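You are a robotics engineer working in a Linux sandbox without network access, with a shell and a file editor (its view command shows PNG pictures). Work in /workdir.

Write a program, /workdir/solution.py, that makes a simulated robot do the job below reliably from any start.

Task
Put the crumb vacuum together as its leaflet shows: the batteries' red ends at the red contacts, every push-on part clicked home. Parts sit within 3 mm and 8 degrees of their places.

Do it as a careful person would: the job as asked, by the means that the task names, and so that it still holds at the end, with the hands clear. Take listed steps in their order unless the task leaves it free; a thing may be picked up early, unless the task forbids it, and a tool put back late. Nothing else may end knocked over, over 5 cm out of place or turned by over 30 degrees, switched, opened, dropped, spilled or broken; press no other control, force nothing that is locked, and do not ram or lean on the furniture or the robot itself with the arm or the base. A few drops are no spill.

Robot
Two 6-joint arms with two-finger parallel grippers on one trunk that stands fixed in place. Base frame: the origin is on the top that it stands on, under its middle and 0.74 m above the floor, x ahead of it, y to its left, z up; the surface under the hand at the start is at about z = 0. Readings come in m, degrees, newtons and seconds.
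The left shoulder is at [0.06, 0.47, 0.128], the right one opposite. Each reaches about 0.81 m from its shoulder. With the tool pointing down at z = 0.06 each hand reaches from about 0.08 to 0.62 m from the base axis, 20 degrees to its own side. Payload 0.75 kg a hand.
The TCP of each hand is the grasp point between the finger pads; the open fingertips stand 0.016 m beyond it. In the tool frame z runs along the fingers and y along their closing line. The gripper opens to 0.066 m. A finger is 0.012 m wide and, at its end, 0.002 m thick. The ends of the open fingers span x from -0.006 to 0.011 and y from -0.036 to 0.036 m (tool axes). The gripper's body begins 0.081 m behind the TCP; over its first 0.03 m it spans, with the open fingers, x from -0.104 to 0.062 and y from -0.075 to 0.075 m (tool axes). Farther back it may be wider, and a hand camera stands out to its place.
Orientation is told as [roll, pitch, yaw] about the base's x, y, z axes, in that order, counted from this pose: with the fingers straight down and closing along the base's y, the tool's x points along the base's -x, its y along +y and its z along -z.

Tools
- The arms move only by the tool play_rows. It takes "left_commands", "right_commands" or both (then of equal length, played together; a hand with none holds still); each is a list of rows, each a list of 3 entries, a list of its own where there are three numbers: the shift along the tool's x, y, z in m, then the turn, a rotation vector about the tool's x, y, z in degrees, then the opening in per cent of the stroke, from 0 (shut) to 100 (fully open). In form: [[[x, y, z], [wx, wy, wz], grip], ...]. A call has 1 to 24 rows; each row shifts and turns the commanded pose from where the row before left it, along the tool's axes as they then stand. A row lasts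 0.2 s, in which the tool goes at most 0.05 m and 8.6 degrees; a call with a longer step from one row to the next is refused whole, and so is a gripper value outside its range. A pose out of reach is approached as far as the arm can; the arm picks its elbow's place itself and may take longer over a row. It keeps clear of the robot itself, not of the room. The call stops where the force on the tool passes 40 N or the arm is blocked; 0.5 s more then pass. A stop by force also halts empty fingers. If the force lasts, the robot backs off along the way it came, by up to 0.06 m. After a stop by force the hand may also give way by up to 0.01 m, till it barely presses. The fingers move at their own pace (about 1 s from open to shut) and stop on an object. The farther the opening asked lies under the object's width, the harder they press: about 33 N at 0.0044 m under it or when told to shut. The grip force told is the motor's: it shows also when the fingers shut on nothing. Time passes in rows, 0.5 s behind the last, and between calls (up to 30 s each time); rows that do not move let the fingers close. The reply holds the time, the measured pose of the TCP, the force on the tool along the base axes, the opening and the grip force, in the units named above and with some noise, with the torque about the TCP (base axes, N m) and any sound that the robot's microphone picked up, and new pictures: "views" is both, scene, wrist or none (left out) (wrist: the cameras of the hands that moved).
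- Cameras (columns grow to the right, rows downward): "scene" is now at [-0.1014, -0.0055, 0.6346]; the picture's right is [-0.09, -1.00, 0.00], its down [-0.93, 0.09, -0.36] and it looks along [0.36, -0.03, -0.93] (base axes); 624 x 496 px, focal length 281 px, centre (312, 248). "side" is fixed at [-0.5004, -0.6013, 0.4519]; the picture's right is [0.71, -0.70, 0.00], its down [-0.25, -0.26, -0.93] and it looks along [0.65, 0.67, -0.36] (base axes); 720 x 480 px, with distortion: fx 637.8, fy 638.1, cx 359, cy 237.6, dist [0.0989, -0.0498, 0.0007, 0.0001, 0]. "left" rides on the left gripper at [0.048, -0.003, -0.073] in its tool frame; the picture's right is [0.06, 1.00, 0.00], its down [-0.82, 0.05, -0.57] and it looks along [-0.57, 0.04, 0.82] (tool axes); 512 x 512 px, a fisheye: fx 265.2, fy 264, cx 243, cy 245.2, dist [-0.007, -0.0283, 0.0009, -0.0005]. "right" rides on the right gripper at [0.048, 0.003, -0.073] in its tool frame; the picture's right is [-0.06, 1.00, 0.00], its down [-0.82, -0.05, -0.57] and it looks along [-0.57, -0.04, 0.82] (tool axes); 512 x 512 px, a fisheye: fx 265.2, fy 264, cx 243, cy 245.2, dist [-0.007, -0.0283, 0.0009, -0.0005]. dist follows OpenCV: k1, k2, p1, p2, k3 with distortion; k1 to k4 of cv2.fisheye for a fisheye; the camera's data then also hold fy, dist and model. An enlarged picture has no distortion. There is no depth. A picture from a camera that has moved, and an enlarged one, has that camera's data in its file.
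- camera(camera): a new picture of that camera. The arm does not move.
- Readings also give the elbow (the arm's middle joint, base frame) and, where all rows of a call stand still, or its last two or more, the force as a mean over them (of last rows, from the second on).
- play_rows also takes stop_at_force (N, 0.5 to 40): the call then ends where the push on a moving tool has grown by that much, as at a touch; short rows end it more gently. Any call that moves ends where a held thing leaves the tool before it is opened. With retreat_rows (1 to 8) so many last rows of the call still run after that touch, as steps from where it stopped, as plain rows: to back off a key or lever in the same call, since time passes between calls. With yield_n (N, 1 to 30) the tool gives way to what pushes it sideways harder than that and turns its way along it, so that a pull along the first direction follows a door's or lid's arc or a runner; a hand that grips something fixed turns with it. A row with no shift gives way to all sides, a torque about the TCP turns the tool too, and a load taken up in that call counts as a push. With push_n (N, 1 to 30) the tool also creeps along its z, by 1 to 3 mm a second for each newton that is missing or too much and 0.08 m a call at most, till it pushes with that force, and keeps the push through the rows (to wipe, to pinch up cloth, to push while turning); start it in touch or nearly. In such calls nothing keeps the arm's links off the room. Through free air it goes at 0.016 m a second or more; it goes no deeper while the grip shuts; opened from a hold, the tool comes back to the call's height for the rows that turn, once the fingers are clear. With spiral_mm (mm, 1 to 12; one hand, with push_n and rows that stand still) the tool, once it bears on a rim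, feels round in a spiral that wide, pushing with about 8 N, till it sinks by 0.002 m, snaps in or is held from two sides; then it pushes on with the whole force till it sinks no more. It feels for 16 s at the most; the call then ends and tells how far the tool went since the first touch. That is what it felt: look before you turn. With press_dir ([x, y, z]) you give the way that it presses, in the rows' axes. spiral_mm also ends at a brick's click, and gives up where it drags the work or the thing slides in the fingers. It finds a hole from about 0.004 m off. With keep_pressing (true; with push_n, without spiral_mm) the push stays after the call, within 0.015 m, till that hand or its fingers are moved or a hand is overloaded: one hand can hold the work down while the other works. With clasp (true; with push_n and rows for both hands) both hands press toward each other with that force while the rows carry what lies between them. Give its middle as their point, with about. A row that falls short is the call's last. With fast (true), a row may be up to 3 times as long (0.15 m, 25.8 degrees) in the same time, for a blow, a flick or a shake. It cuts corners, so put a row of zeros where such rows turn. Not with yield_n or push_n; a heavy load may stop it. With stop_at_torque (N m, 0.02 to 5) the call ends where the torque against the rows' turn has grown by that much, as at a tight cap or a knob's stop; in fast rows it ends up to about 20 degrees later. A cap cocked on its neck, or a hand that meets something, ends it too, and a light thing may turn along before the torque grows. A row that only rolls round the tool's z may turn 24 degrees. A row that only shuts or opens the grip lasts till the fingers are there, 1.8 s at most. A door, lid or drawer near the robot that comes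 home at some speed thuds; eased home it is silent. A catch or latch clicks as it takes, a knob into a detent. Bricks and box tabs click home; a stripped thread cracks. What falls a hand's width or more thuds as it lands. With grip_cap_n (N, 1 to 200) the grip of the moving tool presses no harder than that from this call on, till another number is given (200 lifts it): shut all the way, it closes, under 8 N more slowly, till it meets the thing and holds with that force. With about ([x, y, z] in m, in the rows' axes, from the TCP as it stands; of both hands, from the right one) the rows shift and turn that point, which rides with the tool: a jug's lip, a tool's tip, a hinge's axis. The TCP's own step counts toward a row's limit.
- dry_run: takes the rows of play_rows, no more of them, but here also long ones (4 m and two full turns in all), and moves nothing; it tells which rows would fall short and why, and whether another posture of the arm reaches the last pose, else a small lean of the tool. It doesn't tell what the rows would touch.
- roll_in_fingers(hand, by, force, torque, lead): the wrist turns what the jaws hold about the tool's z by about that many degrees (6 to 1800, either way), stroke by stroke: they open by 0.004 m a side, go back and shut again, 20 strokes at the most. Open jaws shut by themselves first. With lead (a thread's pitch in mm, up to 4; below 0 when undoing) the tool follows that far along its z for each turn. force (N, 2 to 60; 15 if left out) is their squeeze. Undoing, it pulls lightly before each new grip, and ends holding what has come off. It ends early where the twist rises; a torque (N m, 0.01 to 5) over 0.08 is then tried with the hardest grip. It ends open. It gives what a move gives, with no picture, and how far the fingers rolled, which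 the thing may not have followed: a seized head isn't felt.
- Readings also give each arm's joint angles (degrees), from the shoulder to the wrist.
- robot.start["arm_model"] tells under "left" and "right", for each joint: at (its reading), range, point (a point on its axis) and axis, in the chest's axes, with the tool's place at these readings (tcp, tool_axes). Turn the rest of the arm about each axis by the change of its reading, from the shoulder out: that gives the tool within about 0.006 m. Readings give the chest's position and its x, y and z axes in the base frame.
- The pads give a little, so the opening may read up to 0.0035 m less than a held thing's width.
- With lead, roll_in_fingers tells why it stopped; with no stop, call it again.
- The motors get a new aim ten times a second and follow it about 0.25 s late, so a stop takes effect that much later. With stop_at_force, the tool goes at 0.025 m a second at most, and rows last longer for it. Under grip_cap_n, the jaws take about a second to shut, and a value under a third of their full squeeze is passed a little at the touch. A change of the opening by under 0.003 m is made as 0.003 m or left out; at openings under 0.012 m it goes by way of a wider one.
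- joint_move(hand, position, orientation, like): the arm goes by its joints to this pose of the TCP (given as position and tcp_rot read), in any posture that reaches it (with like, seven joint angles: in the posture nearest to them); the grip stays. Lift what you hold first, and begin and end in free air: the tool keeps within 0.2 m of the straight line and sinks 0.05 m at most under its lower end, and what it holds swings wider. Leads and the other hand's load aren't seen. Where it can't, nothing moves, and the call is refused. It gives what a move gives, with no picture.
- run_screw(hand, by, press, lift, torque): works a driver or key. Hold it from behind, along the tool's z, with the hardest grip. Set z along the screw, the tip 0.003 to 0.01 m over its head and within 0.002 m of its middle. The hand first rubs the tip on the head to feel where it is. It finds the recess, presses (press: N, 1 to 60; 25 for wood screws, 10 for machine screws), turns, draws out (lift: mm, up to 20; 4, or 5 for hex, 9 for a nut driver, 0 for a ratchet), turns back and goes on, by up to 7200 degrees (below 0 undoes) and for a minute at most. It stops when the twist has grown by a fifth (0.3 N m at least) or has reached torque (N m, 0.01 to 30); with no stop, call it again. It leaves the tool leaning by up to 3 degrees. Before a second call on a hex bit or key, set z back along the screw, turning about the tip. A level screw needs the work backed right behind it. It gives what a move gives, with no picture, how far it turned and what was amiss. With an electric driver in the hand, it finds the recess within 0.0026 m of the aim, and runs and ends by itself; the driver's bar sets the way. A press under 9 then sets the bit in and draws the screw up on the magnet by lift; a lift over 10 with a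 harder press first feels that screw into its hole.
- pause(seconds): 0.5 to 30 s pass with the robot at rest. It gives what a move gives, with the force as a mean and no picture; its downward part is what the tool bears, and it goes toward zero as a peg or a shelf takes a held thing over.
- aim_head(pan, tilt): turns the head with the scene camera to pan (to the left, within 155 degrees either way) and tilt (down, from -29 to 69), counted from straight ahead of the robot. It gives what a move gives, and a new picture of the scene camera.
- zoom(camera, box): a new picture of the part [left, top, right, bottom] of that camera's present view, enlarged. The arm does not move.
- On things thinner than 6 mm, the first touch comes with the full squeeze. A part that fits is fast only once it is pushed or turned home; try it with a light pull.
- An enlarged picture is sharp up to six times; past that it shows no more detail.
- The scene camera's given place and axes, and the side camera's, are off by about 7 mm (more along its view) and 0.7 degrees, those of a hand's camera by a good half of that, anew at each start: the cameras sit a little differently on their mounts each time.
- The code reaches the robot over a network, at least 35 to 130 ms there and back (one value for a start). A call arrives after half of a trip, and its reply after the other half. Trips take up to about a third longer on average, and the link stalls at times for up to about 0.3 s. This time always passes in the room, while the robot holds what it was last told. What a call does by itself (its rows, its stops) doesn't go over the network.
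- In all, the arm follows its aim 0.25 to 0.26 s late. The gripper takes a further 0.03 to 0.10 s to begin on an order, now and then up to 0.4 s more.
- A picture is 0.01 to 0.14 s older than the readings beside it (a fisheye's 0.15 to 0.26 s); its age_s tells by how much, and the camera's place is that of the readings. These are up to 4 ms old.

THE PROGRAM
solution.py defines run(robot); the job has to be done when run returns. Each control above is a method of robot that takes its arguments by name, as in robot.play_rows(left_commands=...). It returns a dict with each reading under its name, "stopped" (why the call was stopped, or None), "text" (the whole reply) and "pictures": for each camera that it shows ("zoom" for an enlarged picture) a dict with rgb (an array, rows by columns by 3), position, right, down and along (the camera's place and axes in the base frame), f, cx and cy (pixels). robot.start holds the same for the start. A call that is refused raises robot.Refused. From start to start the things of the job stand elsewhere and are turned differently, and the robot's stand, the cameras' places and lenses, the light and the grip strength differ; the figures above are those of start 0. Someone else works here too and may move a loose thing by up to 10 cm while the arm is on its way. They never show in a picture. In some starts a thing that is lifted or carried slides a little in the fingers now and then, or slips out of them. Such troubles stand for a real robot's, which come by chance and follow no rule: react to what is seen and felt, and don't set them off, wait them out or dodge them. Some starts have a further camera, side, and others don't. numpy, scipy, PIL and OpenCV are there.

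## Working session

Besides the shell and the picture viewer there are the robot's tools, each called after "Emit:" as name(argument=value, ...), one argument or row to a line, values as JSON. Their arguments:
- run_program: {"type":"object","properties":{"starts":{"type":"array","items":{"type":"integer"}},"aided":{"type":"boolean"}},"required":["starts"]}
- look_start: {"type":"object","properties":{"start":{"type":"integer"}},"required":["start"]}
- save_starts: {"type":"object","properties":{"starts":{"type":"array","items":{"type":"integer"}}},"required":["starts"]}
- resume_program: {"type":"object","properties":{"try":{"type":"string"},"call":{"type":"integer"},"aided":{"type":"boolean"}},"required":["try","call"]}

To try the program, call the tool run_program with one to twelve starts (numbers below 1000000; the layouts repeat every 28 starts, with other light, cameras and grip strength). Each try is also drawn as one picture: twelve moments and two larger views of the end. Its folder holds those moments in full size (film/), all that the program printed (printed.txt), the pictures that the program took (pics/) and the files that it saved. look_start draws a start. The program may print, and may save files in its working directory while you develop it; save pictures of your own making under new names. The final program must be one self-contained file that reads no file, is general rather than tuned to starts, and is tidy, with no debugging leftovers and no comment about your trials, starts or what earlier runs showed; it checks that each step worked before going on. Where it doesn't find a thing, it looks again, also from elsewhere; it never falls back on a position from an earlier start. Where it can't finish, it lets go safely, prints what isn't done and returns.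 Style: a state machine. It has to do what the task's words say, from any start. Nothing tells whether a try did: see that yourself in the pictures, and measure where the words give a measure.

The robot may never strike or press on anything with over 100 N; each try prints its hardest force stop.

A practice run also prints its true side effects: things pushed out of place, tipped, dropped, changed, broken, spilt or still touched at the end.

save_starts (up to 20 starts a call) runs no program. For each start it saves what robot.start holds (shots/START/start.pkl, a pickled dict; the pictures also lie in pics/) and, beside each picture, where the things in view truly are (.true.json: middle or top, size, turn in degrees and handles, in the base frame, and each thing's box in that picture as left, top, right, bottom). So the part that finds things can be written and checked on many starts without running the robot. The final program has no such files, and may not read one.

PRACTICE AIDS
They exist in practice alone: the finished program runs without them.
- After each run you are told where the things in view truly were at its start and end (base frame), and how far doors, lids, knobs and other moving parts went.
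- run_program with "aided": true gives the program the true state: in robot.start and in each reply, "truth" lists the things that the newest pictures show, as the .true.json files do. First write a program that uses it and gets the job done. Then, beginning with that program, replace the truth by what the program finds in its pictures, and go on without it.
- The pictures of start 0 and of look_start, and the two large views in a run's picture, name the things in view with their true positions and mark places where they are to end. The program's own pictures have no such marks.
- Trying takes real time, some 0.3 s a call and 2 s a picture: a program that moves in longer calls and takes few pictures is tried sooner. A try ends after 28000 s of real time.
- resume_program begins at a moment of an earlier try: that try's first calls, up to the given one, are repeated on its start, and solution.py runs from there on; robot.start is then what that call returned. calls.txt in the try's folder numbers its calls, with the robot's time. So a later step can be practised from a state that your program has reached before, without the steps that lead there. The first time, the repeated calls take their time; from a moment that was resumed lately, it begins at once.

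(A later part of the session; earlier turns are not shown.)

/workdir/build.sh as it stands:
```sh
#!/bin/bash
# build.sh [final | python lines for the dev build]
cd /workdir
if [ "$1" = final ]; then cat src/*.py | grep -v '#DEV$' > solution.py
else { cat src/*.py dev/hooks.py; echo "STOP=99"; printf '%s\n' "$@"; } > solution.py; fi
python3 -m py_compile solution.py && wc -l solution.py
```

```bash
cd /workdir && cat src/f_scene.py dev/hooks.py; cat resume.py; ls runs | tail -8
```

```text
# ---------------------------------------------------------------- the scene

# Tints, as log ratios to the table's colour: brightness, red against green, blue against green;
# then how much the brightness varies.
ORANGE, RED = (-0.27, 0.46, -0.55, 0.25), (-0.5, 0.75, 0.04, 0.3)
BLUE, TEAL = (-0.4, -0.3, 0.45, 0.25), (-0.4, -0.77, 0.09, 0.25)
WHITE, GREY, DARK = (0.25, -0.03, 0.08, 0.15), (-0.33, -0.03, 0.11, 0.2), (-0.7, -0.05, 0.08, 0.45)
WORK_AREA = ((-0.07, 0.38), (-0.52, 0.46))


def grid(xs, ys, spacing):
    """Spots on the table between these bounds."""
    return np.array([(x, y, 0) for x in np.arange(*xs, spacing) + spacing / 2
                     for y in np.arange(*ys, spacing) + spacing / 2])


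def likeness(tones, tint):
    """How well tones, counted from the table's, agree with a tint: from 0 to 1."""
    told = np.stack([tones.mean(-1), tones[..., 0] - tones[..., 1], tones[..., 2] - tones[..., 1]], -1)
    spread = (tint[3], 0.04 + 0.25 * abs(tint[1]), 0.04 + 0.25 * abs(tint[2]))
    return np.exp(-0.5 * (((told - tint[:3]) / spread) ** 2).sum(-1))


def red_end_first(view, T, along, over):
    """The lying pose T, turned round if need be so that its axis points to where the view shows red:
    of two spots, so many mm along the axis either way and over it."""
    spots = np.array([[(-over, y, z) for y in (-2, 0, 2)] for z in (along, -along)]) * MM
    pixels = view.project(apply(T, spots))
    tones = view.sample(view.tone, pixels)
    front, back = np.mean((tones[..., 0] - tones[..., 1] - 0.25) * view.shows(pixels), 1)
    note('  red', front, back)  #DEV
    return T if front >= back else T @ pose(turn([1, 0, 0], 180))


def standing(shape):
    return [shift(z=-shape.bottom)]


def on_its_side(shape):
    return [lying(shape.radius * UP, yaw) @ shift(z=-shape.middle[2]) for yaw in range(0, 360, 12)]


class Part:
    """A thing of the job.  patches: (tint, radius, height) of rings on it, in mm, by which it is told from
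    others; rests: the poses that it can take on a floor at the origin.  T is where the head has it."""

    def __init__(self, name, shape, patches, rests):
        self.name, self.shape, self.rests = name, shape, rests
        self.patches = [(tint, circle(r * MM, z * MM)) for tint, r, z in patches]
        self.surface = shape.surface()
        self.outer = shape.radius > 50 * MM     # it makes the vacuum's outside
        self.T = None

    def middle(self, T=None):
        return apply(self.T if T is None else T, self.shape.middle)

    def top(self, T):
        return apply(T, self.surface)[:, 2].max()

    def overlaps(self, T, other):
        return apart(self.middle(T), other.middle()) < 0.8 * (self.shape.radius + other.shape.radius)


class Stack(Part):
    """The dust pot with what is built on it.  placed: each part's pose in the pot's frame."""

    def __init__(self, placed):
        parts = list(placed)
        *lower, upper = [part for part in parts if part.outer]
        shape = Assembly([(part.shape if part is upper else part.shape.turned, placed[part])
                          for part in lower + parts[parts.index(upper):]])
        super().__init__(parts[0].name, shape, [], [np.eye(4)])
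        self.placed = placed
        self.patches = [(tint, apply(placed[upper], ring)) for tint, ring in upper.patches]
        self.surface = np.concatenate([apply(T, part.surface) for part, T in placed.items()])


class Scene:
    """What the head camera has seen of the table."""

    def __init__(self, robot):
        self.robot = robot
        self.lens = robot.start['pictures']['scene']
        self.views, self.trays = [], {}

    def zoom(self, xs, ys):
        whole = View(self.lens, camera_pose(self.lens))
        corners = whole.project([(x, y, z) for x in xs for y in ys for z in (0, 0.05)])
        box = np.clip([corners.min(0), corners.max(0)], 0, (whole.width - 1, whole.height - 1))
        picture = self.robot.zoom(camera='scene', box=[int(b) for b in box.ravel()])['pictures']['zoom']
        return View(picture, camera_pose(picture))

    def photograph(self):
        """Takes enlarged pictures of the table's middle and sides, and finds the trays in them."""
        xs, (right, left) = WORK_AREA
        self.views = [self.zoom(xs, ys) for ys in ((-0.22, 0.22), (0.02, left), (right, -0.04))]
        for side, view, y in (('left', self.views[1], 0.24), ('right', self.views[2], -0.24)):
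            starts = [upright((0.16, y, 0), yaw) for yaw in np.arange(-20, 20.1, 2)]
            found = max((fit(view, TRAYS[side], T, (10, 10, 0, 0, 3), reach=3 * MM)
                         for T in best_matches(view, TRAYS[side], starts, 0.1)), key=lambda f: f.support)
            note('tray', side, found.support, found.T[:3, 3], heading(found.T[:, 0]))  #DEV
            if found.support > 0.3:
                self.trays[side] = found.T

    def floor(self, points):
        """The height of the table or tray under each point."""
        inside = [np.all(np.abs(apply(inverse(T), points)[..., :2]) < (0.133, 0.128), -1) for T in self.trays.values()]
        return TRAY_FLOOR * np.any([np.zeros(np.shape(points)[:-1], bool)] + inside, 0)

    def table_tone(self, view):
        """The table's colour, from the bare stretches between and beside the trays."""
        spots = grid((0.06, 0.34), (-0.46, 0.46), 0.01)
        pixels = view.project(spots[self.floor(spots) == 0])
        return np.median(view.sample(view.tone, pixels[view.shows(pixels)]), 0) if view.shows(pixels).any() else 0

    def find(self, part, others, views):
        """Looks for a part all over the table, but not where the others are."""
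        best, spacing, table = Fit(None), 0.05, self.table_tone(views[0])
        spots = grid(*WORK_AREA, spacing)
        nearest = np.argmin([np.abs(view.project(spots)[:, 0] / view.width - 0.5) for view in views], 0)
        for k, view in enumerate(views):
            here = spots[(nearest == k) & view.shows(view.project(spots), -40)]
            for tint, ring in part.patches:
                if len(here):
                    window = (int((spacing + 2 * ring[0, 0]) * view.pixels_per_metre(here.mean(0))),) * 2
                    amount = cv2.blur((likeness(view.tone - table, tint) > 0.3).astype(np.float32), window)
                    here = here[view.sample(amount, view.project(here + part.middle(part.rests[0]))) > 0.01]

            def wanted(T):
                tones = [(tint, view.sample(view.tone, view.project(apply(T, ring)))) for tint, ring in part.patches]
                return (apart(part.middle(T), (0, 0)) > 0.05 + 0.8 * part.shape.radius
                        and all(np.median(likeness(tone - table, tint)) > 0.1 for tint, tone in tones)
                        and not any(part.overlaps(T, other) for other in others))

            starts = [moved(rest, spot + self.floor(spot) * UP) for spot in here for rest in part.rests]
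            if starts:
                found = search(view, part.shape, starts, 0.6 * spacing, (10, 10, 1, 3, 0), keep=6, wanted=wanted)
                note('  find', part.name, k, len(here), found.support, found.T[:3, 3])  #DEV
                if found.support > best.support and wanted(found.T):
                    best = found
        part.T = best.T if best.support > 0.45 else None
        return part.T is not None




import pickle, sys, time, traceback
np.set_printoptions(precision=2, suppress=True, linewidth=170)
DEV = dict(log=[], fits=[], truth={}, t=0.0, n=0, surveys=[], snaps=[])
LOG = open('log.txt', 'w')
def note(*a, loud=False):
    dev_flush()
    line = ' '.join(str(np.round(x, 3)) if isinstance(x, (float, np.floating)) else str(x) for x in a)
    LOG.write(line + '\n'); LOG.flush()
    if loud: print(line)
def dev_read(arm, reply):
    DEV['t'] = reply['time']
    cmd = getattr(arm, 'command', None)
    DEV['log'].append((arm.side, reply['time'], None if cmd is None else arm.chain.solve(cmd, arm.joints), arm.joints, arm.force, reply[arm.side + '_moment'], arm.width, DEV.get('state')))
    if cmd is not None: DEV.setdefault('lag', []).append((arm.side, reply['time'], sys._getframe(3).f_code.co_name, sys._getframe(4).f_code.co_name, arm.aim, arm.sense, DEV['log'][-1][2], arm.joints))
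    extra = [l for l in reply['text'].split('\n') if not l.startswith(('time', 'left_', 'right_', 'chest', 'head', 'left joints', 'right joints', 'truth')) and l.strip()]
    if extra and reply['time'] > 0 and extra != ['heard: snap']: note('  TEXT', DEV['t'], ' | '.join(extra)[:300])
class Spy:
    def __init__(s, r): s.r = r
    def __getattr__(s, k):
        f = getattr(s.r, k)
        if not callable(f) or k == 'Refused': return f
        def g(**kw):
            out = f(**kw); DEV['n'] += 1
            if out.get('pictures'): DEV['pic'] = list(out['pictures'].values())[0]
            t = out.get('truth')
            if t: DEV['truth'] = t['things'] if isinstance(t, dict) else t
            return out
        return g
RESUME = None
def dev_pack(x, job):
    if isinstance(x, Stack): return ('#stack', (dev_pack(x.placed, job), x.T))
    if isinstance(x, Arm): return ('#arm', x.side)
    if isinstance(x, Part): return ('#part', x.name)
    if isinstance(x, Step): return ('#step', x.part.name)
    if isinstance(x, dict): return ('#dict', [(dev_pack(k, job), dev_pack(v, job)) for k, v in x.items()])
    if isinstance(x, (list, tuple)): return type(x)(dev_pack(v, job) for v in x)
    return x.copy() if isinstance(x, np.ndarray) else x
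def dev_unpack(x, parts, steps):
    if isinstance(x, tuple) and len(x) == 2 and isinstance(x[0], str) and x[0][:1] == '#':
        if x[0] == '#dict': return {dev_unpack(k, parts, steps): dev_unpack(v, parts, steps) for k, v in x[1]}
        if x[0] == '#stack':
            st = Stack(dev_unpack(x[1][0], parts, steps)); st.T = x[1][1]; return st
        if x[0] == '#arm': return next(a for a in DEV['job'].arms if a.side == x[1])
        return (parts if x[0] == '#part' else steps)[x[1]]
    if isinstance(x, (list, tuple)): return type(x)(dev_unpack(v, parts, steps) for v in x)
    return x
def dev_snapshot(job, state):
    keep = lambda o, skip: dev_pack({k: v for k, v in vars(o).items() if k not in skip}, job)
    return dict(state=state.__name__, call=DEV['n'], t=DEV['t'], job=keep(job, ('robot', 'scene', 'arms')), scene=keep(job.scene, ('robot', 'lens', 'views')),
                arms=[keep(a, ('robot', 'chain', 'lens')) for a in job.arms], parts={n: keep(p, ('name', 'shape', 'rests', 'patches', 'surface', 'outer')) for n, p in DEV['parts'].items()})
def dev_job(job, state):
    DEV['job'] = job; steps = {s.part.name: s for s in job.done + job.todo}; parts = DEV['parts'] = {n: s.part for n, s in steps.items()}
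    if RESUME is None: return state
    snap = RESUME['snap']; put = lambda o, d: vars(o).update(dev_unpack(d, parts, steps))
    put(job, snap['job']); put(job.scene, snap['scene']); DEV['n'], DEV['t'] = snap['call'], snap['t']
    for a, d in zip(job.arms, snap['arms']): put(a, d)
    for n, d in snap['parts'].items(): put(parts[n], d)
    return getattr(job, globals().get('RESUME_STATE') or snap['state'])
def dev_state(job, state):
    DEV['state'] = state.__name__; DEV['snaps'].append(dev_snapshot(job, state))
    note('== [%d] %s %s t=%.0f call=%d cpu=%.0f' % (len(DEV['snaps']) - 1, state.__name__, job.todo[0].part.name if job.todo else '', DEV['t'], DEV['n'], time.process_time()))
    return (lambda: None) if len(job.done) > STOP else state
def dev_setback(state, trouble):
    note('!! SETBACK', state.__name__, trouble, '@', ' < '.join('%s:%d' % (f.name, f.lineno) for f in traceback.extract_tb(trouble.__traceback__)[:0:-1]))
def true_of(part, near):
    c = [t for t in DEV['truth'] if part.name.split()[-1] in t['name'] and 'centre' in t]
    return min(c, key=lambda t: np.linalg.norm(np.array(t['centre']) - near)) if c else None
def dev_shape(shape):
    if isinstance(shape, Assembly): return [(dev_shape(s), T) for s, T in shape.members]
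    for k, v in globals().items():
        if isinstance(v, Shape) and v is shape: return k
        if isinstance(v, Shape) and v.turned is shape: return k + '.turned'
def dev_fit(arm, part, view, guess, found, covers):
    shape = part.shape
    t = true_of(part, part.middle(found.T))
    DEV['fits'].append(dict(name=part.name, state=DEV['state'], jpg=cv2.imencode('.jpg', view.rgb, [cv2.IMWRITE_JPEG_QUALITY, 95])[1], pic={k: v for k, v in DEV['pic'].items() if k != 'rgb'}, T=view.T, hidden=np.packbits(view.hidden), guess=guess, found=found.T, support=found.support, shape=dev_shape(shape), covers=[(dev_shape(s), T) for s, T in covers], tool=arm.tool, truth=t))
    note('  fit#%d' % (len(DEV['fits']) - 1), part.name, 'sup %.2f n %d' % (found.support, found.count), 'at', (part.middle(found.T) / MM).round(1), 'd', ((part.middle(found.T) - part.middle(guess)) / MM).round(1), 'tilt %.1f' % tilt_of(found.T), *(('true', np.array(t['centre']) / MM, t['tilt']) if t else ()))
def dev_survey(job):
    DEV['surveys'].append([dict(jpg=cv2.imencode('.jpg', v.rgb, [cv2.IMWRITE_JPEG_QUALITY, 95])[1], f=v.f[0], cx=v.c[0], cy=v.c[1], position=v.eye, right=v.T[:3, 0], down=v.T[:3, 1], along=v.T[:3, 2]) for v in job.scene.views])
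    for p in [job.stack] + [s.part for s in job.todo]: note('  head', p.name, None if p.T is None else p.middle() / MM)
TRACE = []
def dev_flush():
    if TRACE: line = ' '.join(TRACE); TRACE.clear(); note('   ', line)
def dev_glide(arm, miss, behind, round_):
    TRACE.append('%s%.1f(%.1f,%.1f|%.0f)' % ('' if TRACE else 'glide ', -miss[2] / MM, -miss @ round_ / MM, -miss @ np.cross(round_, UP) / MM, behind / MM))
def dev_push(arm, goal, point, F):
    e = (apply(arm.tool, point) - apply(goal, point)) / MM
    if TRACE and TRACE[0].startswith('glide'): dev_flush()
    TRACE.append('%sF%d:%.1f(%.1f,%.1f|%.0fN)%s' % ('' if TRACE else 'push ', F, e[2], e[0], e[1], arm.force[2], '!' * arm.clicked))
_run = run
def run(robot):
    spy = Spy(robot)
    if RESUME: spy.start = RESUME['start']
    start = dict(spy.start); start['pictures'] = {k: dict(p, rgb=np.zeros_like(p['rgb'])) for k, p in start['pictures'].items() if k != 'side'}
    try: _run(spy)
    except Exception: note(traceback.format_exc()[-600:], loud=True)
    finally:
        for k in ('job', 'pic', 'parts'): DEV.pop(k, None)
        DEV['start'] = start
        pickle.dump(DEV, open('data.pkl', 'wb'))
# resume.py run snapshot [python lines]: builds a dev solution that resumes there
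import sys,pickle,glob,zlib,base64,subprocess
run=glob.glob('/workdir/runs/%s*'%sys.argv[1]); assert len(run)==1,run
d=pickle.load(open(run[0]+'/data.pkl','rb')); snap=d['snaps'][int(sys.argv[2])]
blob=base64.b64encode(zlib.compress(pickle.dumps(dict(snap=snap,start=d['start'])))).decode()
open('/workdir/v/resume.txt','w').write("import zlib,base64\nRESUME=pickle.loads(zlib.decompress(base64.b64decode('%s')))\n"%blob)
subprocess.run(['/workdir/build.sh']+sys.argv[3:]); open('/workdir/solution.py','a').write(open('/workdir/v/resume.txt').read())
print('try',run[0].split('/')[-1],'call',snap['call'],snap['state'],'t',snap['t'])
024_start1
025_start1
026_start1
027_start1
028_start1
029_start1
030_start1
031_start1
```

```bash
cd /workdir && cut -c1-260 runs/031_start1/log.txt | sed -n '88,220p'
```

```text
== [23] check first battery t=651 call=630 cpu=21
  fit#25 dust pot sup 0.63 n 451 at [194.  -12.9  50.5] d [ 0.   0.5 -0.1] tilt 0.4 true [189. -11.  21.] 0
  fit#26 first battery sup 0.56 n 211 at [199.3  14.3  83.9] d [1.7 0.  2.4] tilt 89.3 true [194.  16.  82.] 90
  sits [ 0.05 -0.05  2.4 ] 2.062
== [24] press first battery t=656 call=635 cpu=23
    glide 9.7(0.5,2.5|0) 5.7(0.4,1.6|-1) 2.8(0.5,1.0|-2) 0.2(0.3,0.1|-3)
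    push F0:4.6(-0.2,0.6|4N) F3:2.6(0.5,0.1|3N) F3:1.8(0.7,0.4|6N) F3:1.8(0.7,0.4|7N) F6:1.8(0.7,0.3|7N) F9:1.8(0.7,0.6|11N) F14:1.8(0.8,0.9|16N) F19:1.7(0.8,1.0|19N) F24:1.7(0.9,0.8|18N) F29:1.5(1.2,1.7|26N) F34:1.4(1.2,1.5|29N)
  left 1.394 False
== [25] check first battery t=677 call=656 cpu=24
  fit#27 dust pot sup 0.62 n 455 at [194.  -12.3  50.4] d [-0.1  1.  -0. ] tilt 0.3 true [189. -11.  21.] 0
  fit#28 first battery sup 0.65 n 205 at [199.9  15.6  81. ] d [ 0.6  1.3 -0.4] tilt 88.9 true [194.  17.  82.] 90
  sits [ 1.47  0.39 -0.38] 0.241
== [26] accept first battery t=682 call=661 cpu=25
== [27] plan second battery t=682 call=661 cpu=25
== [28] locate second battery t=682 call=661 cpu=25
  fit#29 second battery sup 0.80 n 132 at [ 115.2 -143.6    8. ] d [-0.4 -2.3 -3. ] tilt 88.8 true [ 111. -142.   11.] 90
  red 0.298 -0.308
== [29] pick second battery t=688 call=666 cpu=26
  fit#30 second battery sup 0.76 n 206 at [ 115.3 -143.8    8.2] d [ 0.1 -0.2  0.2] tilt 87.8 true [ 111. -142.   11.] 90
    glide 15.6(1.5,3.0|-2) 11.7(0.5,1.8|-2) 7.9(-0.4,1.1|-2) 5.8(-0.3,-0.1|-2) 3.9(-0.3,0.3|-2) 3.1(-0.6,0.3|-1) 1.2(-0.2,0.2|-2) 0.0(-0.2,0.1|-2)
  at grip [0.25 0.05 0.03] [-1.6 -2.4  5.5]
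  width 12.5
  fit#31 second battery sup 0.93 n 145 at [ 112.9 -141.6   29.2] d [-2.9 -0.   2.1] tilt 89.5 true [ 109. -140.   31.] 90
== [30] carry second battery t=702 call=681 cpu=27
  fit#32 second battery sup 0.81 n 129 at [190.  -41.2 109.4] d [ 1.  -0.2 -1.4] tilt 89.5 true [185. -39. 112.] 91
  fit#33 dust pot sup 0.61 n 575 at [193.8 -12.1  51.3] d [-0.4  0.4  0.9] tilt 0.2 true [189. -11.  21.] 0
== [31] insert second battery t=706 call=686 cpu=29
    glide 8.1(1.4,3.4|-3) 5.3(1.0,2.7|-3) 1.5(1.3,1.1|-5) 1.0(1.0,1.0|-4) -1.3(0.3,-0.2|-6)
    push F0:11.4(0.2,-0.6|3N) F0:10.3(-0.2,-1.0|3N) F0:8.6(-1.0,-1.4|2N) F0:8.3(-0.9,-1.2|3N) F3:7.7(-0.9,-1.0|4N)
  left 7.724 False
== [32] check second battery t=720 call=700 cpu=29
  fit#34 dust pot sup 0.63 n 1154 at [193.7 -12.8  51.1] d [-0.3 -0.5 -0.1] tilt 0.3 true [189. -11.  21.] 0
  fit#35 second battery sup 0.71 n 213 at [187.1 -41.5  84.6] d [-1.1 -1.3  2.7] tilt 90.6 true [184. -39.  82.] 90
  sits [-1.93 -0.95  2.68] 0.264
== [33] press second battery t=726 call=705 cpu=31
    glide 11.8(-0.3,1.8|-2) 8.4(-0.3,2.1|-2) 5.5(-0.1,1.1|-2) 3.5(0.1,0.7|-2) 2.1(0.1,0.1|-2) 2.0(0.1,0.6|-1) 0.5(0.2,0.5|-2)
    push F0:3.7(0.1,0.1|4N) F0:1.5(-0.3,-0.2|3N) F0:1.3(-0.2,0.2|8N) F3:1.2(0.2,1.2|10N) F6:1.2(0.2,1.5|14N) F9:1.2(0.3,1.5|14N) F14:1.2(0.3,1.4|17N) F19:1.1(0.3,1.4|21N) F24:1.0(0.3,1.4|24N) F29:1.0(0.3,1.4|27N) F34:0.9(0.3,1.3|32N)
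  left 0.923 False
== [34] check second battery t=748 call=729 cpu=31
  fit#36 dust pot sup 0.64 n 1131 at [193.9 -12.5  50.8] d [ 0.2  0.5 -0.3] tilt 0.4 true [189. -11.  21.] 0
  fit#37 second battery sup 0.71 n 211 at [187.5 -41.4  84.3] d [0.4 0.1 2.7] tilt 90.5 true [185. -39.  82.] 90
  sits [-1.82 -1.04  2.74] 0.178
== [35] press second battery t=751 call=734 cpu=33
    glide 11.2(1.0,3.1|-2) 6.0(1.0,1.6|-4) 3.7(0.9,0.9|-4) 2.2(0.6,0.3|-4) 1.6(0.7,0.8|-4) -0.4(0.4,-0.2|-5)
    push F0:3.9(-0.2,0.3|2N) F0:3.5(-0.0,0.8|2N) F3:1.6(-0.0,-0.0|7N) F3:1.7(0.1,0.5|10N) F6:1.6(0.1,0.2|7N) F9:1.6(0.2,0.3|13N) F14:1.6(0.2,0.3|14N) F19:1.5(0.1,0.5|19N) F24:1.5(0.2,1.0|23N) F29:1.5(0.2,1.0|27N) F34:1.4(0.3,0.9|31N)
  left 1.414 False
== [36] check second battery t=772 call=757 cpu=34
  fit#38 dust pot sup 0.63 n 1126 at [193.8 -12.4  51.2] d [-0.1  0.4  0.4] tilt 0.4 true [189. -11.  21.] 0
  fit#39 second battery sup 0.70 n 206 at [188.3 -40.4  82.7] d [0.7 1.  0.8] tilt 88.9 true [185. -38.  82.] 90
  sits [-1.09 -0.13  0.77] 0.18
== [37] press second battery t=775 call=762 cpu=35
    glide 9.1(1.2,1.6|-3) 7.0(1.3,2.1|-2) 4.9(1.0,1.6|-3) 3.4(0.8,1.3|-3) 0.8(0.3,-0.3|-4) 0.4(0.3,0.1|-3)
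    push F0:2.7(-0.1,0.7|3N) F0:1.3(-0.0,-0.3|3N) F0:1.2(0.1,-0.1|7N) F3:1.2(0.1,0.5|10N) F6:1.1(-0.0,0.3|11N) F9:1.1(-0.0,0.3|10N) F14:1.1(0.1,0.4|17N) F19:1.0(0.1,0.4|21N) F24:1.0(0.1,0.5|26N) F29:0.9(0.2,0.5|30N) F34:0.9(0.2,0.5|35N)
  left 0.948 False
== [38] check second battery t=796 call=785 cpu=36
  fit#40 dust pot sup 0.63 n 1115 at [193.9 -12.8  50.9] d [-0.  -0.1 -0.2] tilt 0.3 true [190. -11.  21.] 0
  fit#41 second battery sup 0.70 n 206 at [188.6 -40.4  82.5] d [0.3 0.  0.8] tilt 88.8 true [185. -38.  82.] 90
  sits [-0.78  0.23  0.8 ] 0.216
== [39] accept second battery t=800 call=790 cpu=37
== [40] plan top shell t=800 call=790 cpu=37
== [41] locate top shell t=800 call=790 cpu=37
  fit#42 top shell sup 0.12 n 294 at [ 222.8 -290.5   29. ] d [-17.7  15.1  -0.1] tilt 0.5 true [ 210. -243.   29.] 0
  fit#43 top shell sup 0.14 n 262 at [ 236.1 -271.5   40.3] d [-4.4 34.1  9.3] tilt 16.4 true [ 210. -243.   29.] 0
!! SETBACK locate the top shell is not where it was expected @ measure:1261 < measure_part:1267 < locate:1448
== [42] recover top shell t=806 call=794 cpu=38
== [43] survey top shell t=810 call=797 cpu=38
tray left 0.758 [0.17 0.25 0.  ] -2.747
tray right 0.629 [ 0.18 -0.24 -0.  ] -4.171
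  find dust pot 0 43 0.763 [ 0.19 -0.01  0.  ]
  find dust pot 1 12 0.135 [-0.06  0.34  0.  ]
  find dust pot 2 5 0.11 [-0.02 -0.2  -0.  ]
  find top shell 0 9 0.0 [ 0.15 -0.15  0.  ]
  find top shell 2 20 0.889 [ 0.21 -0.24  0.  ]
  find push button 0 6 0.385 [ 0.38 -0.07 -0.  ]
  find push button 2 2 0.62 [ 0.   -0.24 -0.  ]
  head dust pot [194.4  -10.49  51.53]
  head top shell [ 213.09 -244.09   28.97]
  head push button [   0.83 -239.29    9.99]
== [44] plan top shell t=815 call=803 cpu=44
== [45] inspect top shell t=815 call=803 cpu=44
  fit#44 dust pot sup 0.60 n 660 at [194.3 -12.5  50.7] d [-2.   1.5 -0.9] tilt 0.2 true [190. -11.  21.] 0
== [46] plan top shell t=827 call=807 cpu=46
== [47] locate top shell t=827 call=807 cpu=46
  fit#45 top shell sup 0.75 n 299 at [ 213.  -246.    27.5] d [ 0.2  0.3 -1.5] tilt 0.5 true [ 210. -243.   29.] 0
== [48] pick top shell t=833 call=811 cpu=46
  fit#46 top shell sup 0.74 n 330 at [ 212.6 -245.3   27.8] d [-0.6  0.7  0.3] tilt 0.2 true [ 210. -243.   29.] 0
    glide 14.9(0.8,2.4|-3) 10.5(0.5,1.4|-3) 7.5(0.4,0.4|-2) 4.7(0.7,0.5|-3) 2.5(0.6,0.3|-4) 1.5(0.6,-0.1|-4) 0.5(0.7,0.1|-3)
  at grip [-0.57  0.5   0.49] [0.6 0.2 2.9]
  width 40.9
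  fit#47 top shell sup 0.80 n 332 at [ 212.2 -243.    46.7] d [ 0.  -0.1  0.3] tilt 0.4 true [ 209. -240.   47.] 0
== [49] carry top shell t=846 call=825 cpu=48
  fit#48 top shell sup 0.77 n 332 at [199.5   6.3 134.4] d [-0.5 -0.9 -0.3] tilt 0.3 true [194.   9. 135.] 0
  fit#49 dust pot sup 0.74 n 208 at [194.2 -12.7  50.7] d [-0.1 -0.4  0. ] tilt 0.1 true [190. -11.  21.] 0
== [50] insert top shell t=852 call=830 cpu=49
    glide 20.0(1.2,3.9|-2) 12.1(1.3,1.8|-5) 7.5(1.3,0.9|-6) 4.2(1.2,-0.4|-7) 3.5(0.9,-0.0|-7) 1.4(-0.2,-0.7|-7) 1.2(-0.3,-0.3|-6) 1.0(-0.2,0.1|-5) 0.5(-0.1,0.5|-5)
    push F0:6.9(0.4,0.1|3N) F0:6.1(0.2,0.5|2N) F0:4.3(0.1,-0.1|2N) F0:3.0(0.5,0.4|2N) F0:2.2(0.6,0.7|3N) F0:1.4(0.5,0.6|6N) F0:1.3(0.5,0.6|6N) F3:1.2(0.6,0.9|11N) F6:1.2(0.8,1.0|8N) F9:1.2(0.9,1.2|13N) F14:1.1(0.9,1.4|14N) F19:1.1(0.9,1.5|19N) F24:1.0(0.9,1.4|
  left 0.226 True
== [51] check top shell t=876 call=857 cpu=50
  fit#50 top shell sup 0.81 n 407 at [194.5 -13.4  93.6] d [-1.6 -2.5 -0. ] tilt 0.1 true [190. -10.  94.] 0
  sits [ 0.28 -0.54 -0.02] 0.108
== [52] accept top shell t=880 call=861 cpu=51
  fit#51 dust pot sup 0.80 n 366 at [194.6 -12.9  59.1] d [ 0.1  0.5 -0.1] tilt 0.1 true [190. -10.  21.] 0
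== [53] plan push button t=880 call=862 cpu=51
== [54] locate push button t=880 call=862 cpu=51
  fit#52 push button sup 0.79 n 215 at [   2.  -242.3   10. ] d [ 1.1 -1.   0.1] tilt 0.4 true [  -1. -240.   10.] 0
== [55] pick push button t=887 call=866 cpu=52
  fit#53 push button sup 0.80 n 385 at [   1.9 -242.2    9.9] d [-0.1  0.  -0.2] tilt 0.4 true [  -1. -240.   10.] 0
    glide 13.3(-0.4,3.8|-3) 8.8(-0.1,1.9|-3) 5.9(-0.0,0.1|-3) 4.2(0.1,0.8|-3) 3.3(0.2,0.1|-3) 1.8(0.1,0.4|-3) 1.2(0.2,0.6|-3) 0.1(0.2,-0.4|-2)
  at grip [-0.16 -0.43  0.11] [-1.1  0.8  2.4]
  width 21.2
  fit#54 push button sup 0.66 n 266 at [   0.7 -238.9   29.9] d [-0.5 -0.2 -0.3] tilt 0.7 true [  -2. -237.   30.] 0
== [56] carry push button t=901 call=881 cpu=54
  fit#55 push button sup 0.72 n 265 at [191.3 -14.1 147. ] d [-0.3 -1.   0. ] tilt 0.5 true [186. -11. 147.] 0
  fit#56 dust pot sup 0.82 n 248 at [194.2 -12.6  59.1] d [-0.3  0.4 -0. ] tilt 0.2 true [190. -10.  21.] 0
== [57] insert push button t=907 call=886 cpu=55
    glide 12.3(2.2,3.1|1) 6.3(2.2,2.0|-1) 2.4(0.7,0.7|-3) 1.6(0.6,0.5|-3) 0.9(0.7,0.7|-2) -2.4(0.5,-0.7|-5)
    push F0:10.5(0.0,-0.3|2N) F0:9.6(0.1,-0.2|2N) F0:8.9(0.0,-0.1|2N) F0:8.5(0.1,-0.1|1N) F3:6.3(0.4,-0.7|2N) F3:5.2(0.5,-0.4|3N) F3:4.0(0.5,-0.3|2N) F3:2.4(0.4,-0.6|2N) F3:2.2(0.6,-0.1|2N) F6:2.1(0.6,-0.1|6N) F9:2.1(0.5,-0.1|6N) F14:2.0(0.5,-0.1|9N) F19:2.0(0
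  left 1.972 False
== [58] check push button t=930 call=912 cpu=56
  fit#57 dust pot sup 0.83 n 295 at [194.5 -10.8  59. ] d [ 0.3  2.1 -0. ] tilt 0.3 true [190. -10.  21.] 0
  fit#58 push button sup 0.75 n 285 at [193.8 -13.  119.4] d [-1.7 -1.6  2.8] tilt 1.0 true [189. -10. 118.] 0
  sits [-0.91 -2.06  2.85] 0.325
== [59] press push button t=933 call=917 cpu=57
    glide 11.6(2.0,2.1|1) 6.0(1.8,0.9|-1) 4.8(1.0,1.3|-1) 2.2(1.2,0.3|-2) 0.7(0.1,0.4|-2) 0.5(0.1,0.8|-1)
    push F0:3.6(-0.1,0.4|3N) F0:3.0(0.1,0.9|4N) F3:2.6(-0.1,0.7|5N) F6:2.4(-0.1,1.2|11N) F9:1.8(0.2,0.4|9N)!
  left 1.842 True
== [60] check push button t=950 call=934 cpu=58
  fit#59 dust pot sup 0.83 n 294 at [194.3 -11.6  58.7] d [-0.3 -0.5 -0.3] tilt 0.3 true [190. -10.  21.] 0
  fit#60 push button sup 0.77 n 285 at [194.1 -12.9 117.9] d [0.4 0.2 1.6] tilt 0.3 true [190. -10. 117.] 0
  sits [-0.39 -1.08  1.64] 0.277
== [61] accept push button t=953 call=939 cpu=59
== [62] plan  t=953 call=939 cpu=59
== [63] finish  t=953 call=939 cpu=59
```

```bash
cd /workdir && grep -A3 '\[57\] insert' runs/031_start1/log.txt | cut -c200-600; grep -A3 '\[50\] insert' runs/031_start1/log.txt | cut -c200-600; cat dev/feas.py; cat dev/fits.py; cat dev/lib.py | head -60
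```

```text
6,-0.1|6N) F9:2.1(0.5,-0.1|6N) F14:2.0(0.5,-0.1|9N) F19:2.0(0.6,-0.1|13N) F24:2.0(0.6,-0.1|14N) F29:1.9(0.6,-0.0|22N) F34:2.0(0.7,0.0|27N)



N) F14:1.1(0.9,1.4|14N) F19:1.1(0.9,1.5|19N) F24:1.0(0.9,1.4|21N) F29:0.2(0.8,1.2|26N)!

# geometric feasibility of all steps over the layouts, from the true places
import sys,json,pickle,glob,time
for _f in sorted(glob.glob('/workdir/src/*.py')): exec(compile('\n'.join(l if not l.endswith('#DEV') else '' for l in open(_f).read().split('\n')),_f,'exec'))
np.set_printoptions(precision=2,suppress=True,linewidth=170)
class R: 
    class Refused(Exception): pass
def setup(n):
    r=R(); r.start=pickle.load(open('/workdir/shots/%d/start.pkl'%n,'rb')); r.start.setdefault('text','')
    t=json.load(open(glob.glob('/workdir/shots/%d/pics/*scene.true.json'%n)[0])); t=t['things'] if isinstance(t,dict) else t
    for f in glob.glob('/workdir/shots/%d/pics/*.true.json'%n):
        u=json.load(open(f)); u=u['things'] if isinstance(u,dict) else u
        t+=[x for x in u if 'centre' in x and not any(y['name']==x['name'] and y.get('centre')==x['centre'] for y in t)]
    j=Job(r); t=[x for x in t if 'centre' in x]
    for x in t:
        if 'tray' in x['name']: j.scene.trays['left' if x['centre'][1]>0 else 'right']=upright(flat(x['centre']),x['yaw']+90)
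    for p in [j.stack]+[s.part for s in j.todo]:
        x=next((x for x in t if p.name.split()[-1] in x['name']),None)
        if x is None: continue
        t.remove(x)
        p.T=(lying(x['centre'],x['yaw']-90 if p.shape is MOTOR else x['yaw']+90) if x['tilt']>45 else upright(x['centre'],x['yaw']+90))@shift(*-p.shape.middle)
    j.site=upright(j.stack.T[:3,3]); return j
if __name__=='__main__':
  for n in map(int,sys.argv[1:]):
    j=setup(n); out=[]; t0=time.time()
    while j.todo:
        s=j.step; p=j.part
        if p.T is not None:
            j.arm=j.nearest_arm(p.middle()); g=j.grasps(p.T,s.grips)
            ok=next((t for t in g if j.placements(inverse(t)@p.T)),None)
            if ok is None: out.append('%s:NONE(g%d,spare%d)'%(p.name[:3],len(g),len(j.grasps(p.T,s.spare))))
            else:
                room=clearance(ok,s.width+10*MM,j.obstacles(p))/MM; pl=j.placements(inverse(ok)@p.T)[0]; q=j.arm.chain.posture(ok); q2=j.arm.chain.posture(pl)
                if p.shape is DECK: j.site=upright(j.site[:3,3],heading((pl@inverse(ok)@p.T)[:,0]))
                if room<4 or p.shape in(MOTOR,BATTERY) or abs(q[5])>60: out.append('%s:r%.0f l%.0f q5 %.0f/%.0f'%(p.name[:3],min(room,9),angle_between(ok[:3,2],-UP),q[5],q2[5])+(' q4 %.0f/%.0f'%(q[4],q2[4]) if p.shape is MOTOR else ''))
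        T=j.stack.T; j.stack=Stack({**j.stack.placed,p:j.stack.placed[s.base]@s.seat}); j.stack.T=T; j.todo.pop(0)
    print(n,' | '.join(out),'%.0fs'%(time.time()-t0))
# fits.py run cols size idx... (or regex on 'idx name state')
exec(open('/workdir/dev/lib.py').read())
def getshape(n): return eval(n) if isinstance(n,str) else Assembly([(getshape(s),T) for s,T in n])
def getfit(d,i):
    f=d['fits'][i]; p=dict(f['pic']); p['rgb']=cv2.imdecode(f['jpg'],1); v=View(p,f['T']); v.hidden=np.unpackbits(f['hidden']).reshape(v.hidden.shape)
    return f,v,getshape(f['shape']),[(getshape(n),T) for n,T in f['covers']]
if __name__=='__main__' and len(sys.argv)>4:
    d=pickle.load(open(glob.glob('/workdir/runs/%s*/data.pkl'%sys.argv[1])[0],'rb')); ims=[]
    for i,f in enumerate(d['fits']):
        if any((a==str(i)) if a.isdigit() else re.search(a,f['name']+' '+f['state']) for a in sys.argv[4:]):
            f,v,S,cov=getfit(d,i); ims.append(overlay(v,[(S,f['found'],cov)],int(sys.argv[3]),'%d %s %s %.2f'%(i,f['name'],f['state'],f['support']),crop=f['support']>.3,pad=30))
    sheet(ims,int(sys.argv[2]))
import sys,pickle,glob,time,re,os
for _f in sorted(glob.glob('/workdir/src/[a-f]_*.py')): exec(compile(open(_f).read(),_f,'exec'))
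np.set_printoptions(precision=4,suppress=True,linewidth=170)
def tr(p):
    t=p['truth']; return t['things'] if isinstance(t,dict) else t
def truth(p,n): return [x for x in tr(p) if x['name']==n][-1]
def load(run): return pickle.load(open('/workdir/runs/'+run+'/data.pkl','rb'))[0]
def overlay(v,items,size=500,text='',crop=True,pad=12,gamma=0.75):
    pts=[]
    for it in items:
        P,t=visible_edges(v,it[0],it[1],it[2] if len(it)>2 else ()); pts.append(v.project(apply(it[1],P)) if len(P) else np.zeros((0,2)))
    A=np.concatenate(pts)
    if crop and len(A):
        lo=A.min(0)-pad; hi=A.max(0)+pad; c=(lo+hi)/2; h=(hi-lo).max()/2
    else: c=np.array([v.width,v.height])/2; h=max(v.width,v.height)/2
    s=size/(2*h); M=np.array([[s,0,size/2-s*c[0]],[0,s,size/2-s*c[1]]])
    im=cv2.warpAffine(v.rgb[...,::-1].copy(),M,(size,size),flags=cv2.INTER_CUBIC); im=(255*(im/255.)**gamma).astype(np.uint8)
    for k,p in enumerate(pts):
        for q in p@M[:,:2].T+M[:,2]: cv2.circle(im,(int(q[0]*8),int(q[1]*8)),5,[(0,255,255),(255,0,255),(0,255,0),(255,255,0)][k%4],-1,cv2.LINE_AA,3)
    for k,l in enumerate(text.split('\n')): cv2.putText(im,l,(3,12+13*k),0,0.42,(0,0,0),3); cv2.putText(im,l,(3,12+13*k),0,0.42,(255,255,255),1)
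    return im
def sheet(ims,cols,out='/workdir/v/a.png'):
    H=max(i.shape[0] for i in ims);W=max(i.shape[1] for i in ims)
    M=np.zeros((H*((len(ims)+cols-1)//cols),W*cols,3),np.uint8)
    for k,i in enumerate(ims): M[k//cols*H:k//cols*H+i.shape[0],k%cols*W:k%cols*W+i.shape[1]]=i
    cv2.imwrite(out,M)
def V(p): return View(p,camera_pose(p))
I4=np.eye(4)

def note(*a): print(*[np.round(x,3) if isinstance(x,(float,np.floating,np.ndarray)) else x for x in a])
```

```bash
cd /workdir && cut -c1-330 runs/031_start1/log.txt | sed -n '1,50p'
```

```text
== [0] check motor t=430 call=396 cpu=1
  fit#0 dust pot sup 0.71 n 789 at [193.  -13.3  44.8] d [0.2 0.8 0. ] tilt 0.2 true [188. -12.  21.] 0
  fit#1 motor sup 0.73 n 294 at [193.2 -13.5  80.6] d [-0.1  0.1  0.8] tilt 0.3 true [189. -11.  80.] 0
  sits [ 0.1  -0.06  0.77] 0.245
== [1] accept motor t=434 call=401 cpu=2
  red 0.437 -0.304
  red 0.422 -0.287
== [2] plan first battery t=434 call=402 cpu=2
== [3] locate first battery t=434 call=402 cpu=2
  fit#2 first battery sup 0.87 n 132 at [ 112.  -191.3    7.3] d [-0.1  2.2 -3.7] tilt 88.0 true [ 108. -190.   11.] 90
  red 0.318 -0.311
== [4] pick first battery t=440 call=407 cpu=3
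  fit#3 first battery sup 0.83 n 204 at [ 112.  -192.1    8.5] d [ 0.  -0.8  1.2] tilt 87.3 true [ 108. -190.   11.] 90
    glide 18.8(-0.8,0.6|-1) 13.9(-0.8,2.1|-1) 9.9(-0.0,0.7|-1) 6.7(0.1,0.3|-1) 3.7(-0.0,0.2|-2) 2.5(0.1,-0.3|-2) 0.5(0.2,-0.4|-3)
  at grip [-0.28 -0.33  0.46] [0.2 0.5 3.6]
  width 12.5
  fit#4 first battery sup 0.90 n 134 at [ 111.8 -192.7   29.7] d [-0.4 -0.3  1.1] tilt 88.8 true [ 108. -191.   31.] 90
== [5] carry first battery t=453 call=421 cpu=4
  fit#5 first battery sup 0.75 n 128 at [196.5  11.1 111.4] d [-0.3 -1.3 -1.7] tilt 88.7 true [191.  14. 114.] 91
  fit#6 dust pot sup 0.55 n 536 at [194.9 -14.7  50.5] d [ 1.8 -1.1 -0.3] tilt 0.1 true [188. -12.  21.] 0
== [6] insert first battery t=462 call=427 cpu=6
    glide 11.5(0.7,0.8|-2) 8.6(0.8,1.5|-2) 5.6(0.9,1.1|-2) 2.9(0.9,0.3|-3) 2.7(0.9,0.6|-2) 0.2(0.6,-0.3|-4)
    push F0:12.8(-0.7,0.0|2N) F0:11.9(-0.6,0.2|3N) F0:11.7(-0.5,0.6|3N) F3:9.1(-0.6,-0.2|3N) F0:7.9(-0.2,-0.8|1N) F0:7.5(-0.3,-0.3|2N) F3:5.1(-0.9,-0.1|3N) F3:2.1(-0.8,-0.1|2N) F0:0.6(-0.4,0.6|3N) F0:-0.8(-0.4,0.8|4N) F0:-1.2(-0.5,0.9|8N) F3:-1.2(-0.5,0.9|6N)
  left -1.236 False
== [7] check first battery t=482 call=449 cpu=6
  fit#7 dust pot sup 0.60 n 582 at [192.7 -14.3  50.7] d [-2.   0.4  0.2] tilt 0.5 true [188. -12.  21.] 0
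  fit#8 first battery sup 0.62 n 213 at [199.2  12.3  85.1] d [ 1.  -3.   3.5] tilt 88.3 true [194.  16.  82.] 90
  sits [ 1.2  -0.76  3.47] 0.759
== [8] press first battery t=487 call=454 cpu=8
    glide 5.6(0.6,2.1|-2) 1.7(0.4,0.7|-4) 0.3(0.4,0.6|-4)
    push F0:3.5(-0.1,0.2|3N) F0:2.2(-0.3,0.6|3N) F0:1.5(-0.2,0.5|5N) F0:1.5(-0.2,0.4|5N) F3:1.5(-0.1,0.5|7N) F6:1.5(-0.1,0.4|7N) F9:1.5(0.1,0.7|12N) F14:1.5(0.1,0.9|16N) F19:1.6(0.4,1.2|20N) F24:1.6(0.5,1.2|19N) F29:1.5(0.5,1.4|27N) F34:1.3(0.6,1.9|31N)
  left 1.303 False
== [9] check first battery t=506 call=475 cpu=8
  fit#9 dust pot sup 0.62 n 577 at [193.  -14.2  50.6] d [-0.   0.3 -0.1] tilt 0.4 true [188. -12.  21.] 0
  fit#10 first battery sup 0.64 n 213 at [199.8  12.   86.1] d [ 0.5 -0.4  4.5] tilt 89.7 true [194.  16.  82.] 90
  sits [ 1.54 -1.27  4.54] 0.353
== [10] press first battery t=510 call=480 cpu=9
    glide 7.1(0.3,3.5|-1) 0.5(0.4,1.2|-5)
    push F0:4.9(0.0,0.7|2N) F0:2.6(-0.1,0.6|2N) F0:1.8(0.0,0.7|7N) F0:1.8(0.0,0.8|9N) F3:1.8(0.2,1.3|9N) F6:1.7(0.2,1.1|12N) F9:1.7(0.1,0.9|11N) F14:1.7(0.2,0.9|14N) F19:1.7(0.2,0.9|15N) F24:1.7(0.2,1.2|20N) F29:1.6(0.2,1.3|24N) F34:1.5(0.3,1.9|29N)
  left 1.485 False
== [11] check first battery t=528 call=500 cpu=10
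  fit#11 dust pot sup 0.63 n 578 at [193.6 -13.9  50.3] d [ 0.2  0.4 -0.3] tilt 0.3 true [189. -11.  21.] 0
  fit#12 first battery sup 0.67 n 213 at [200.   12.3  85.8] d [0.3 0.3 4.6] tilt 89.5 true [194.  16.  82.] 90
  sits [ 1.4  -1.27  4.55] 0.305
== [12] press first battery t=531 call=505 cpu=11
    glide 9.1(0.4,2.4|-0) 4.6(0.5,1.2|-2) 1.6(0.6,0.2|-3) 0.5(0.4,-0.1|-3)
    push F0:4.9(-0.4,-0.2|2N) F0:2.9(-0.4,0.1|2N) F0:2.3(-0.2,0.4|6N) F0:2.2(-0.2,0.4|6N) F3:2.2(-0.1,0.7|9N) F6:2.2(-0.2,0.3|5N) F9:2.2(-0.1,0.7|10N) F14:2.1(-0.1,0.8|15N) F19:2.1(-0.0,0.9|18N) F24:1.8(0.2,1.3|23N) F29:1.8(0.2,1.4|28N) F34:1.7(0.2,1.0|27N)
  left 1.725 False
== [13] check first battery t=550 call=527 cpu=11
  fit#13 dust pot sup 0.62 n 578 at [193.9 -13.5  50.4] d [0.1 0.6 0. ] tilt 0.4 true [189. -11.  21.] 0
```

```bash
cd /workdir && python3 dev/fits.py 031 3 480 2 3 4 8 35 28
```

```text
(no output)
```

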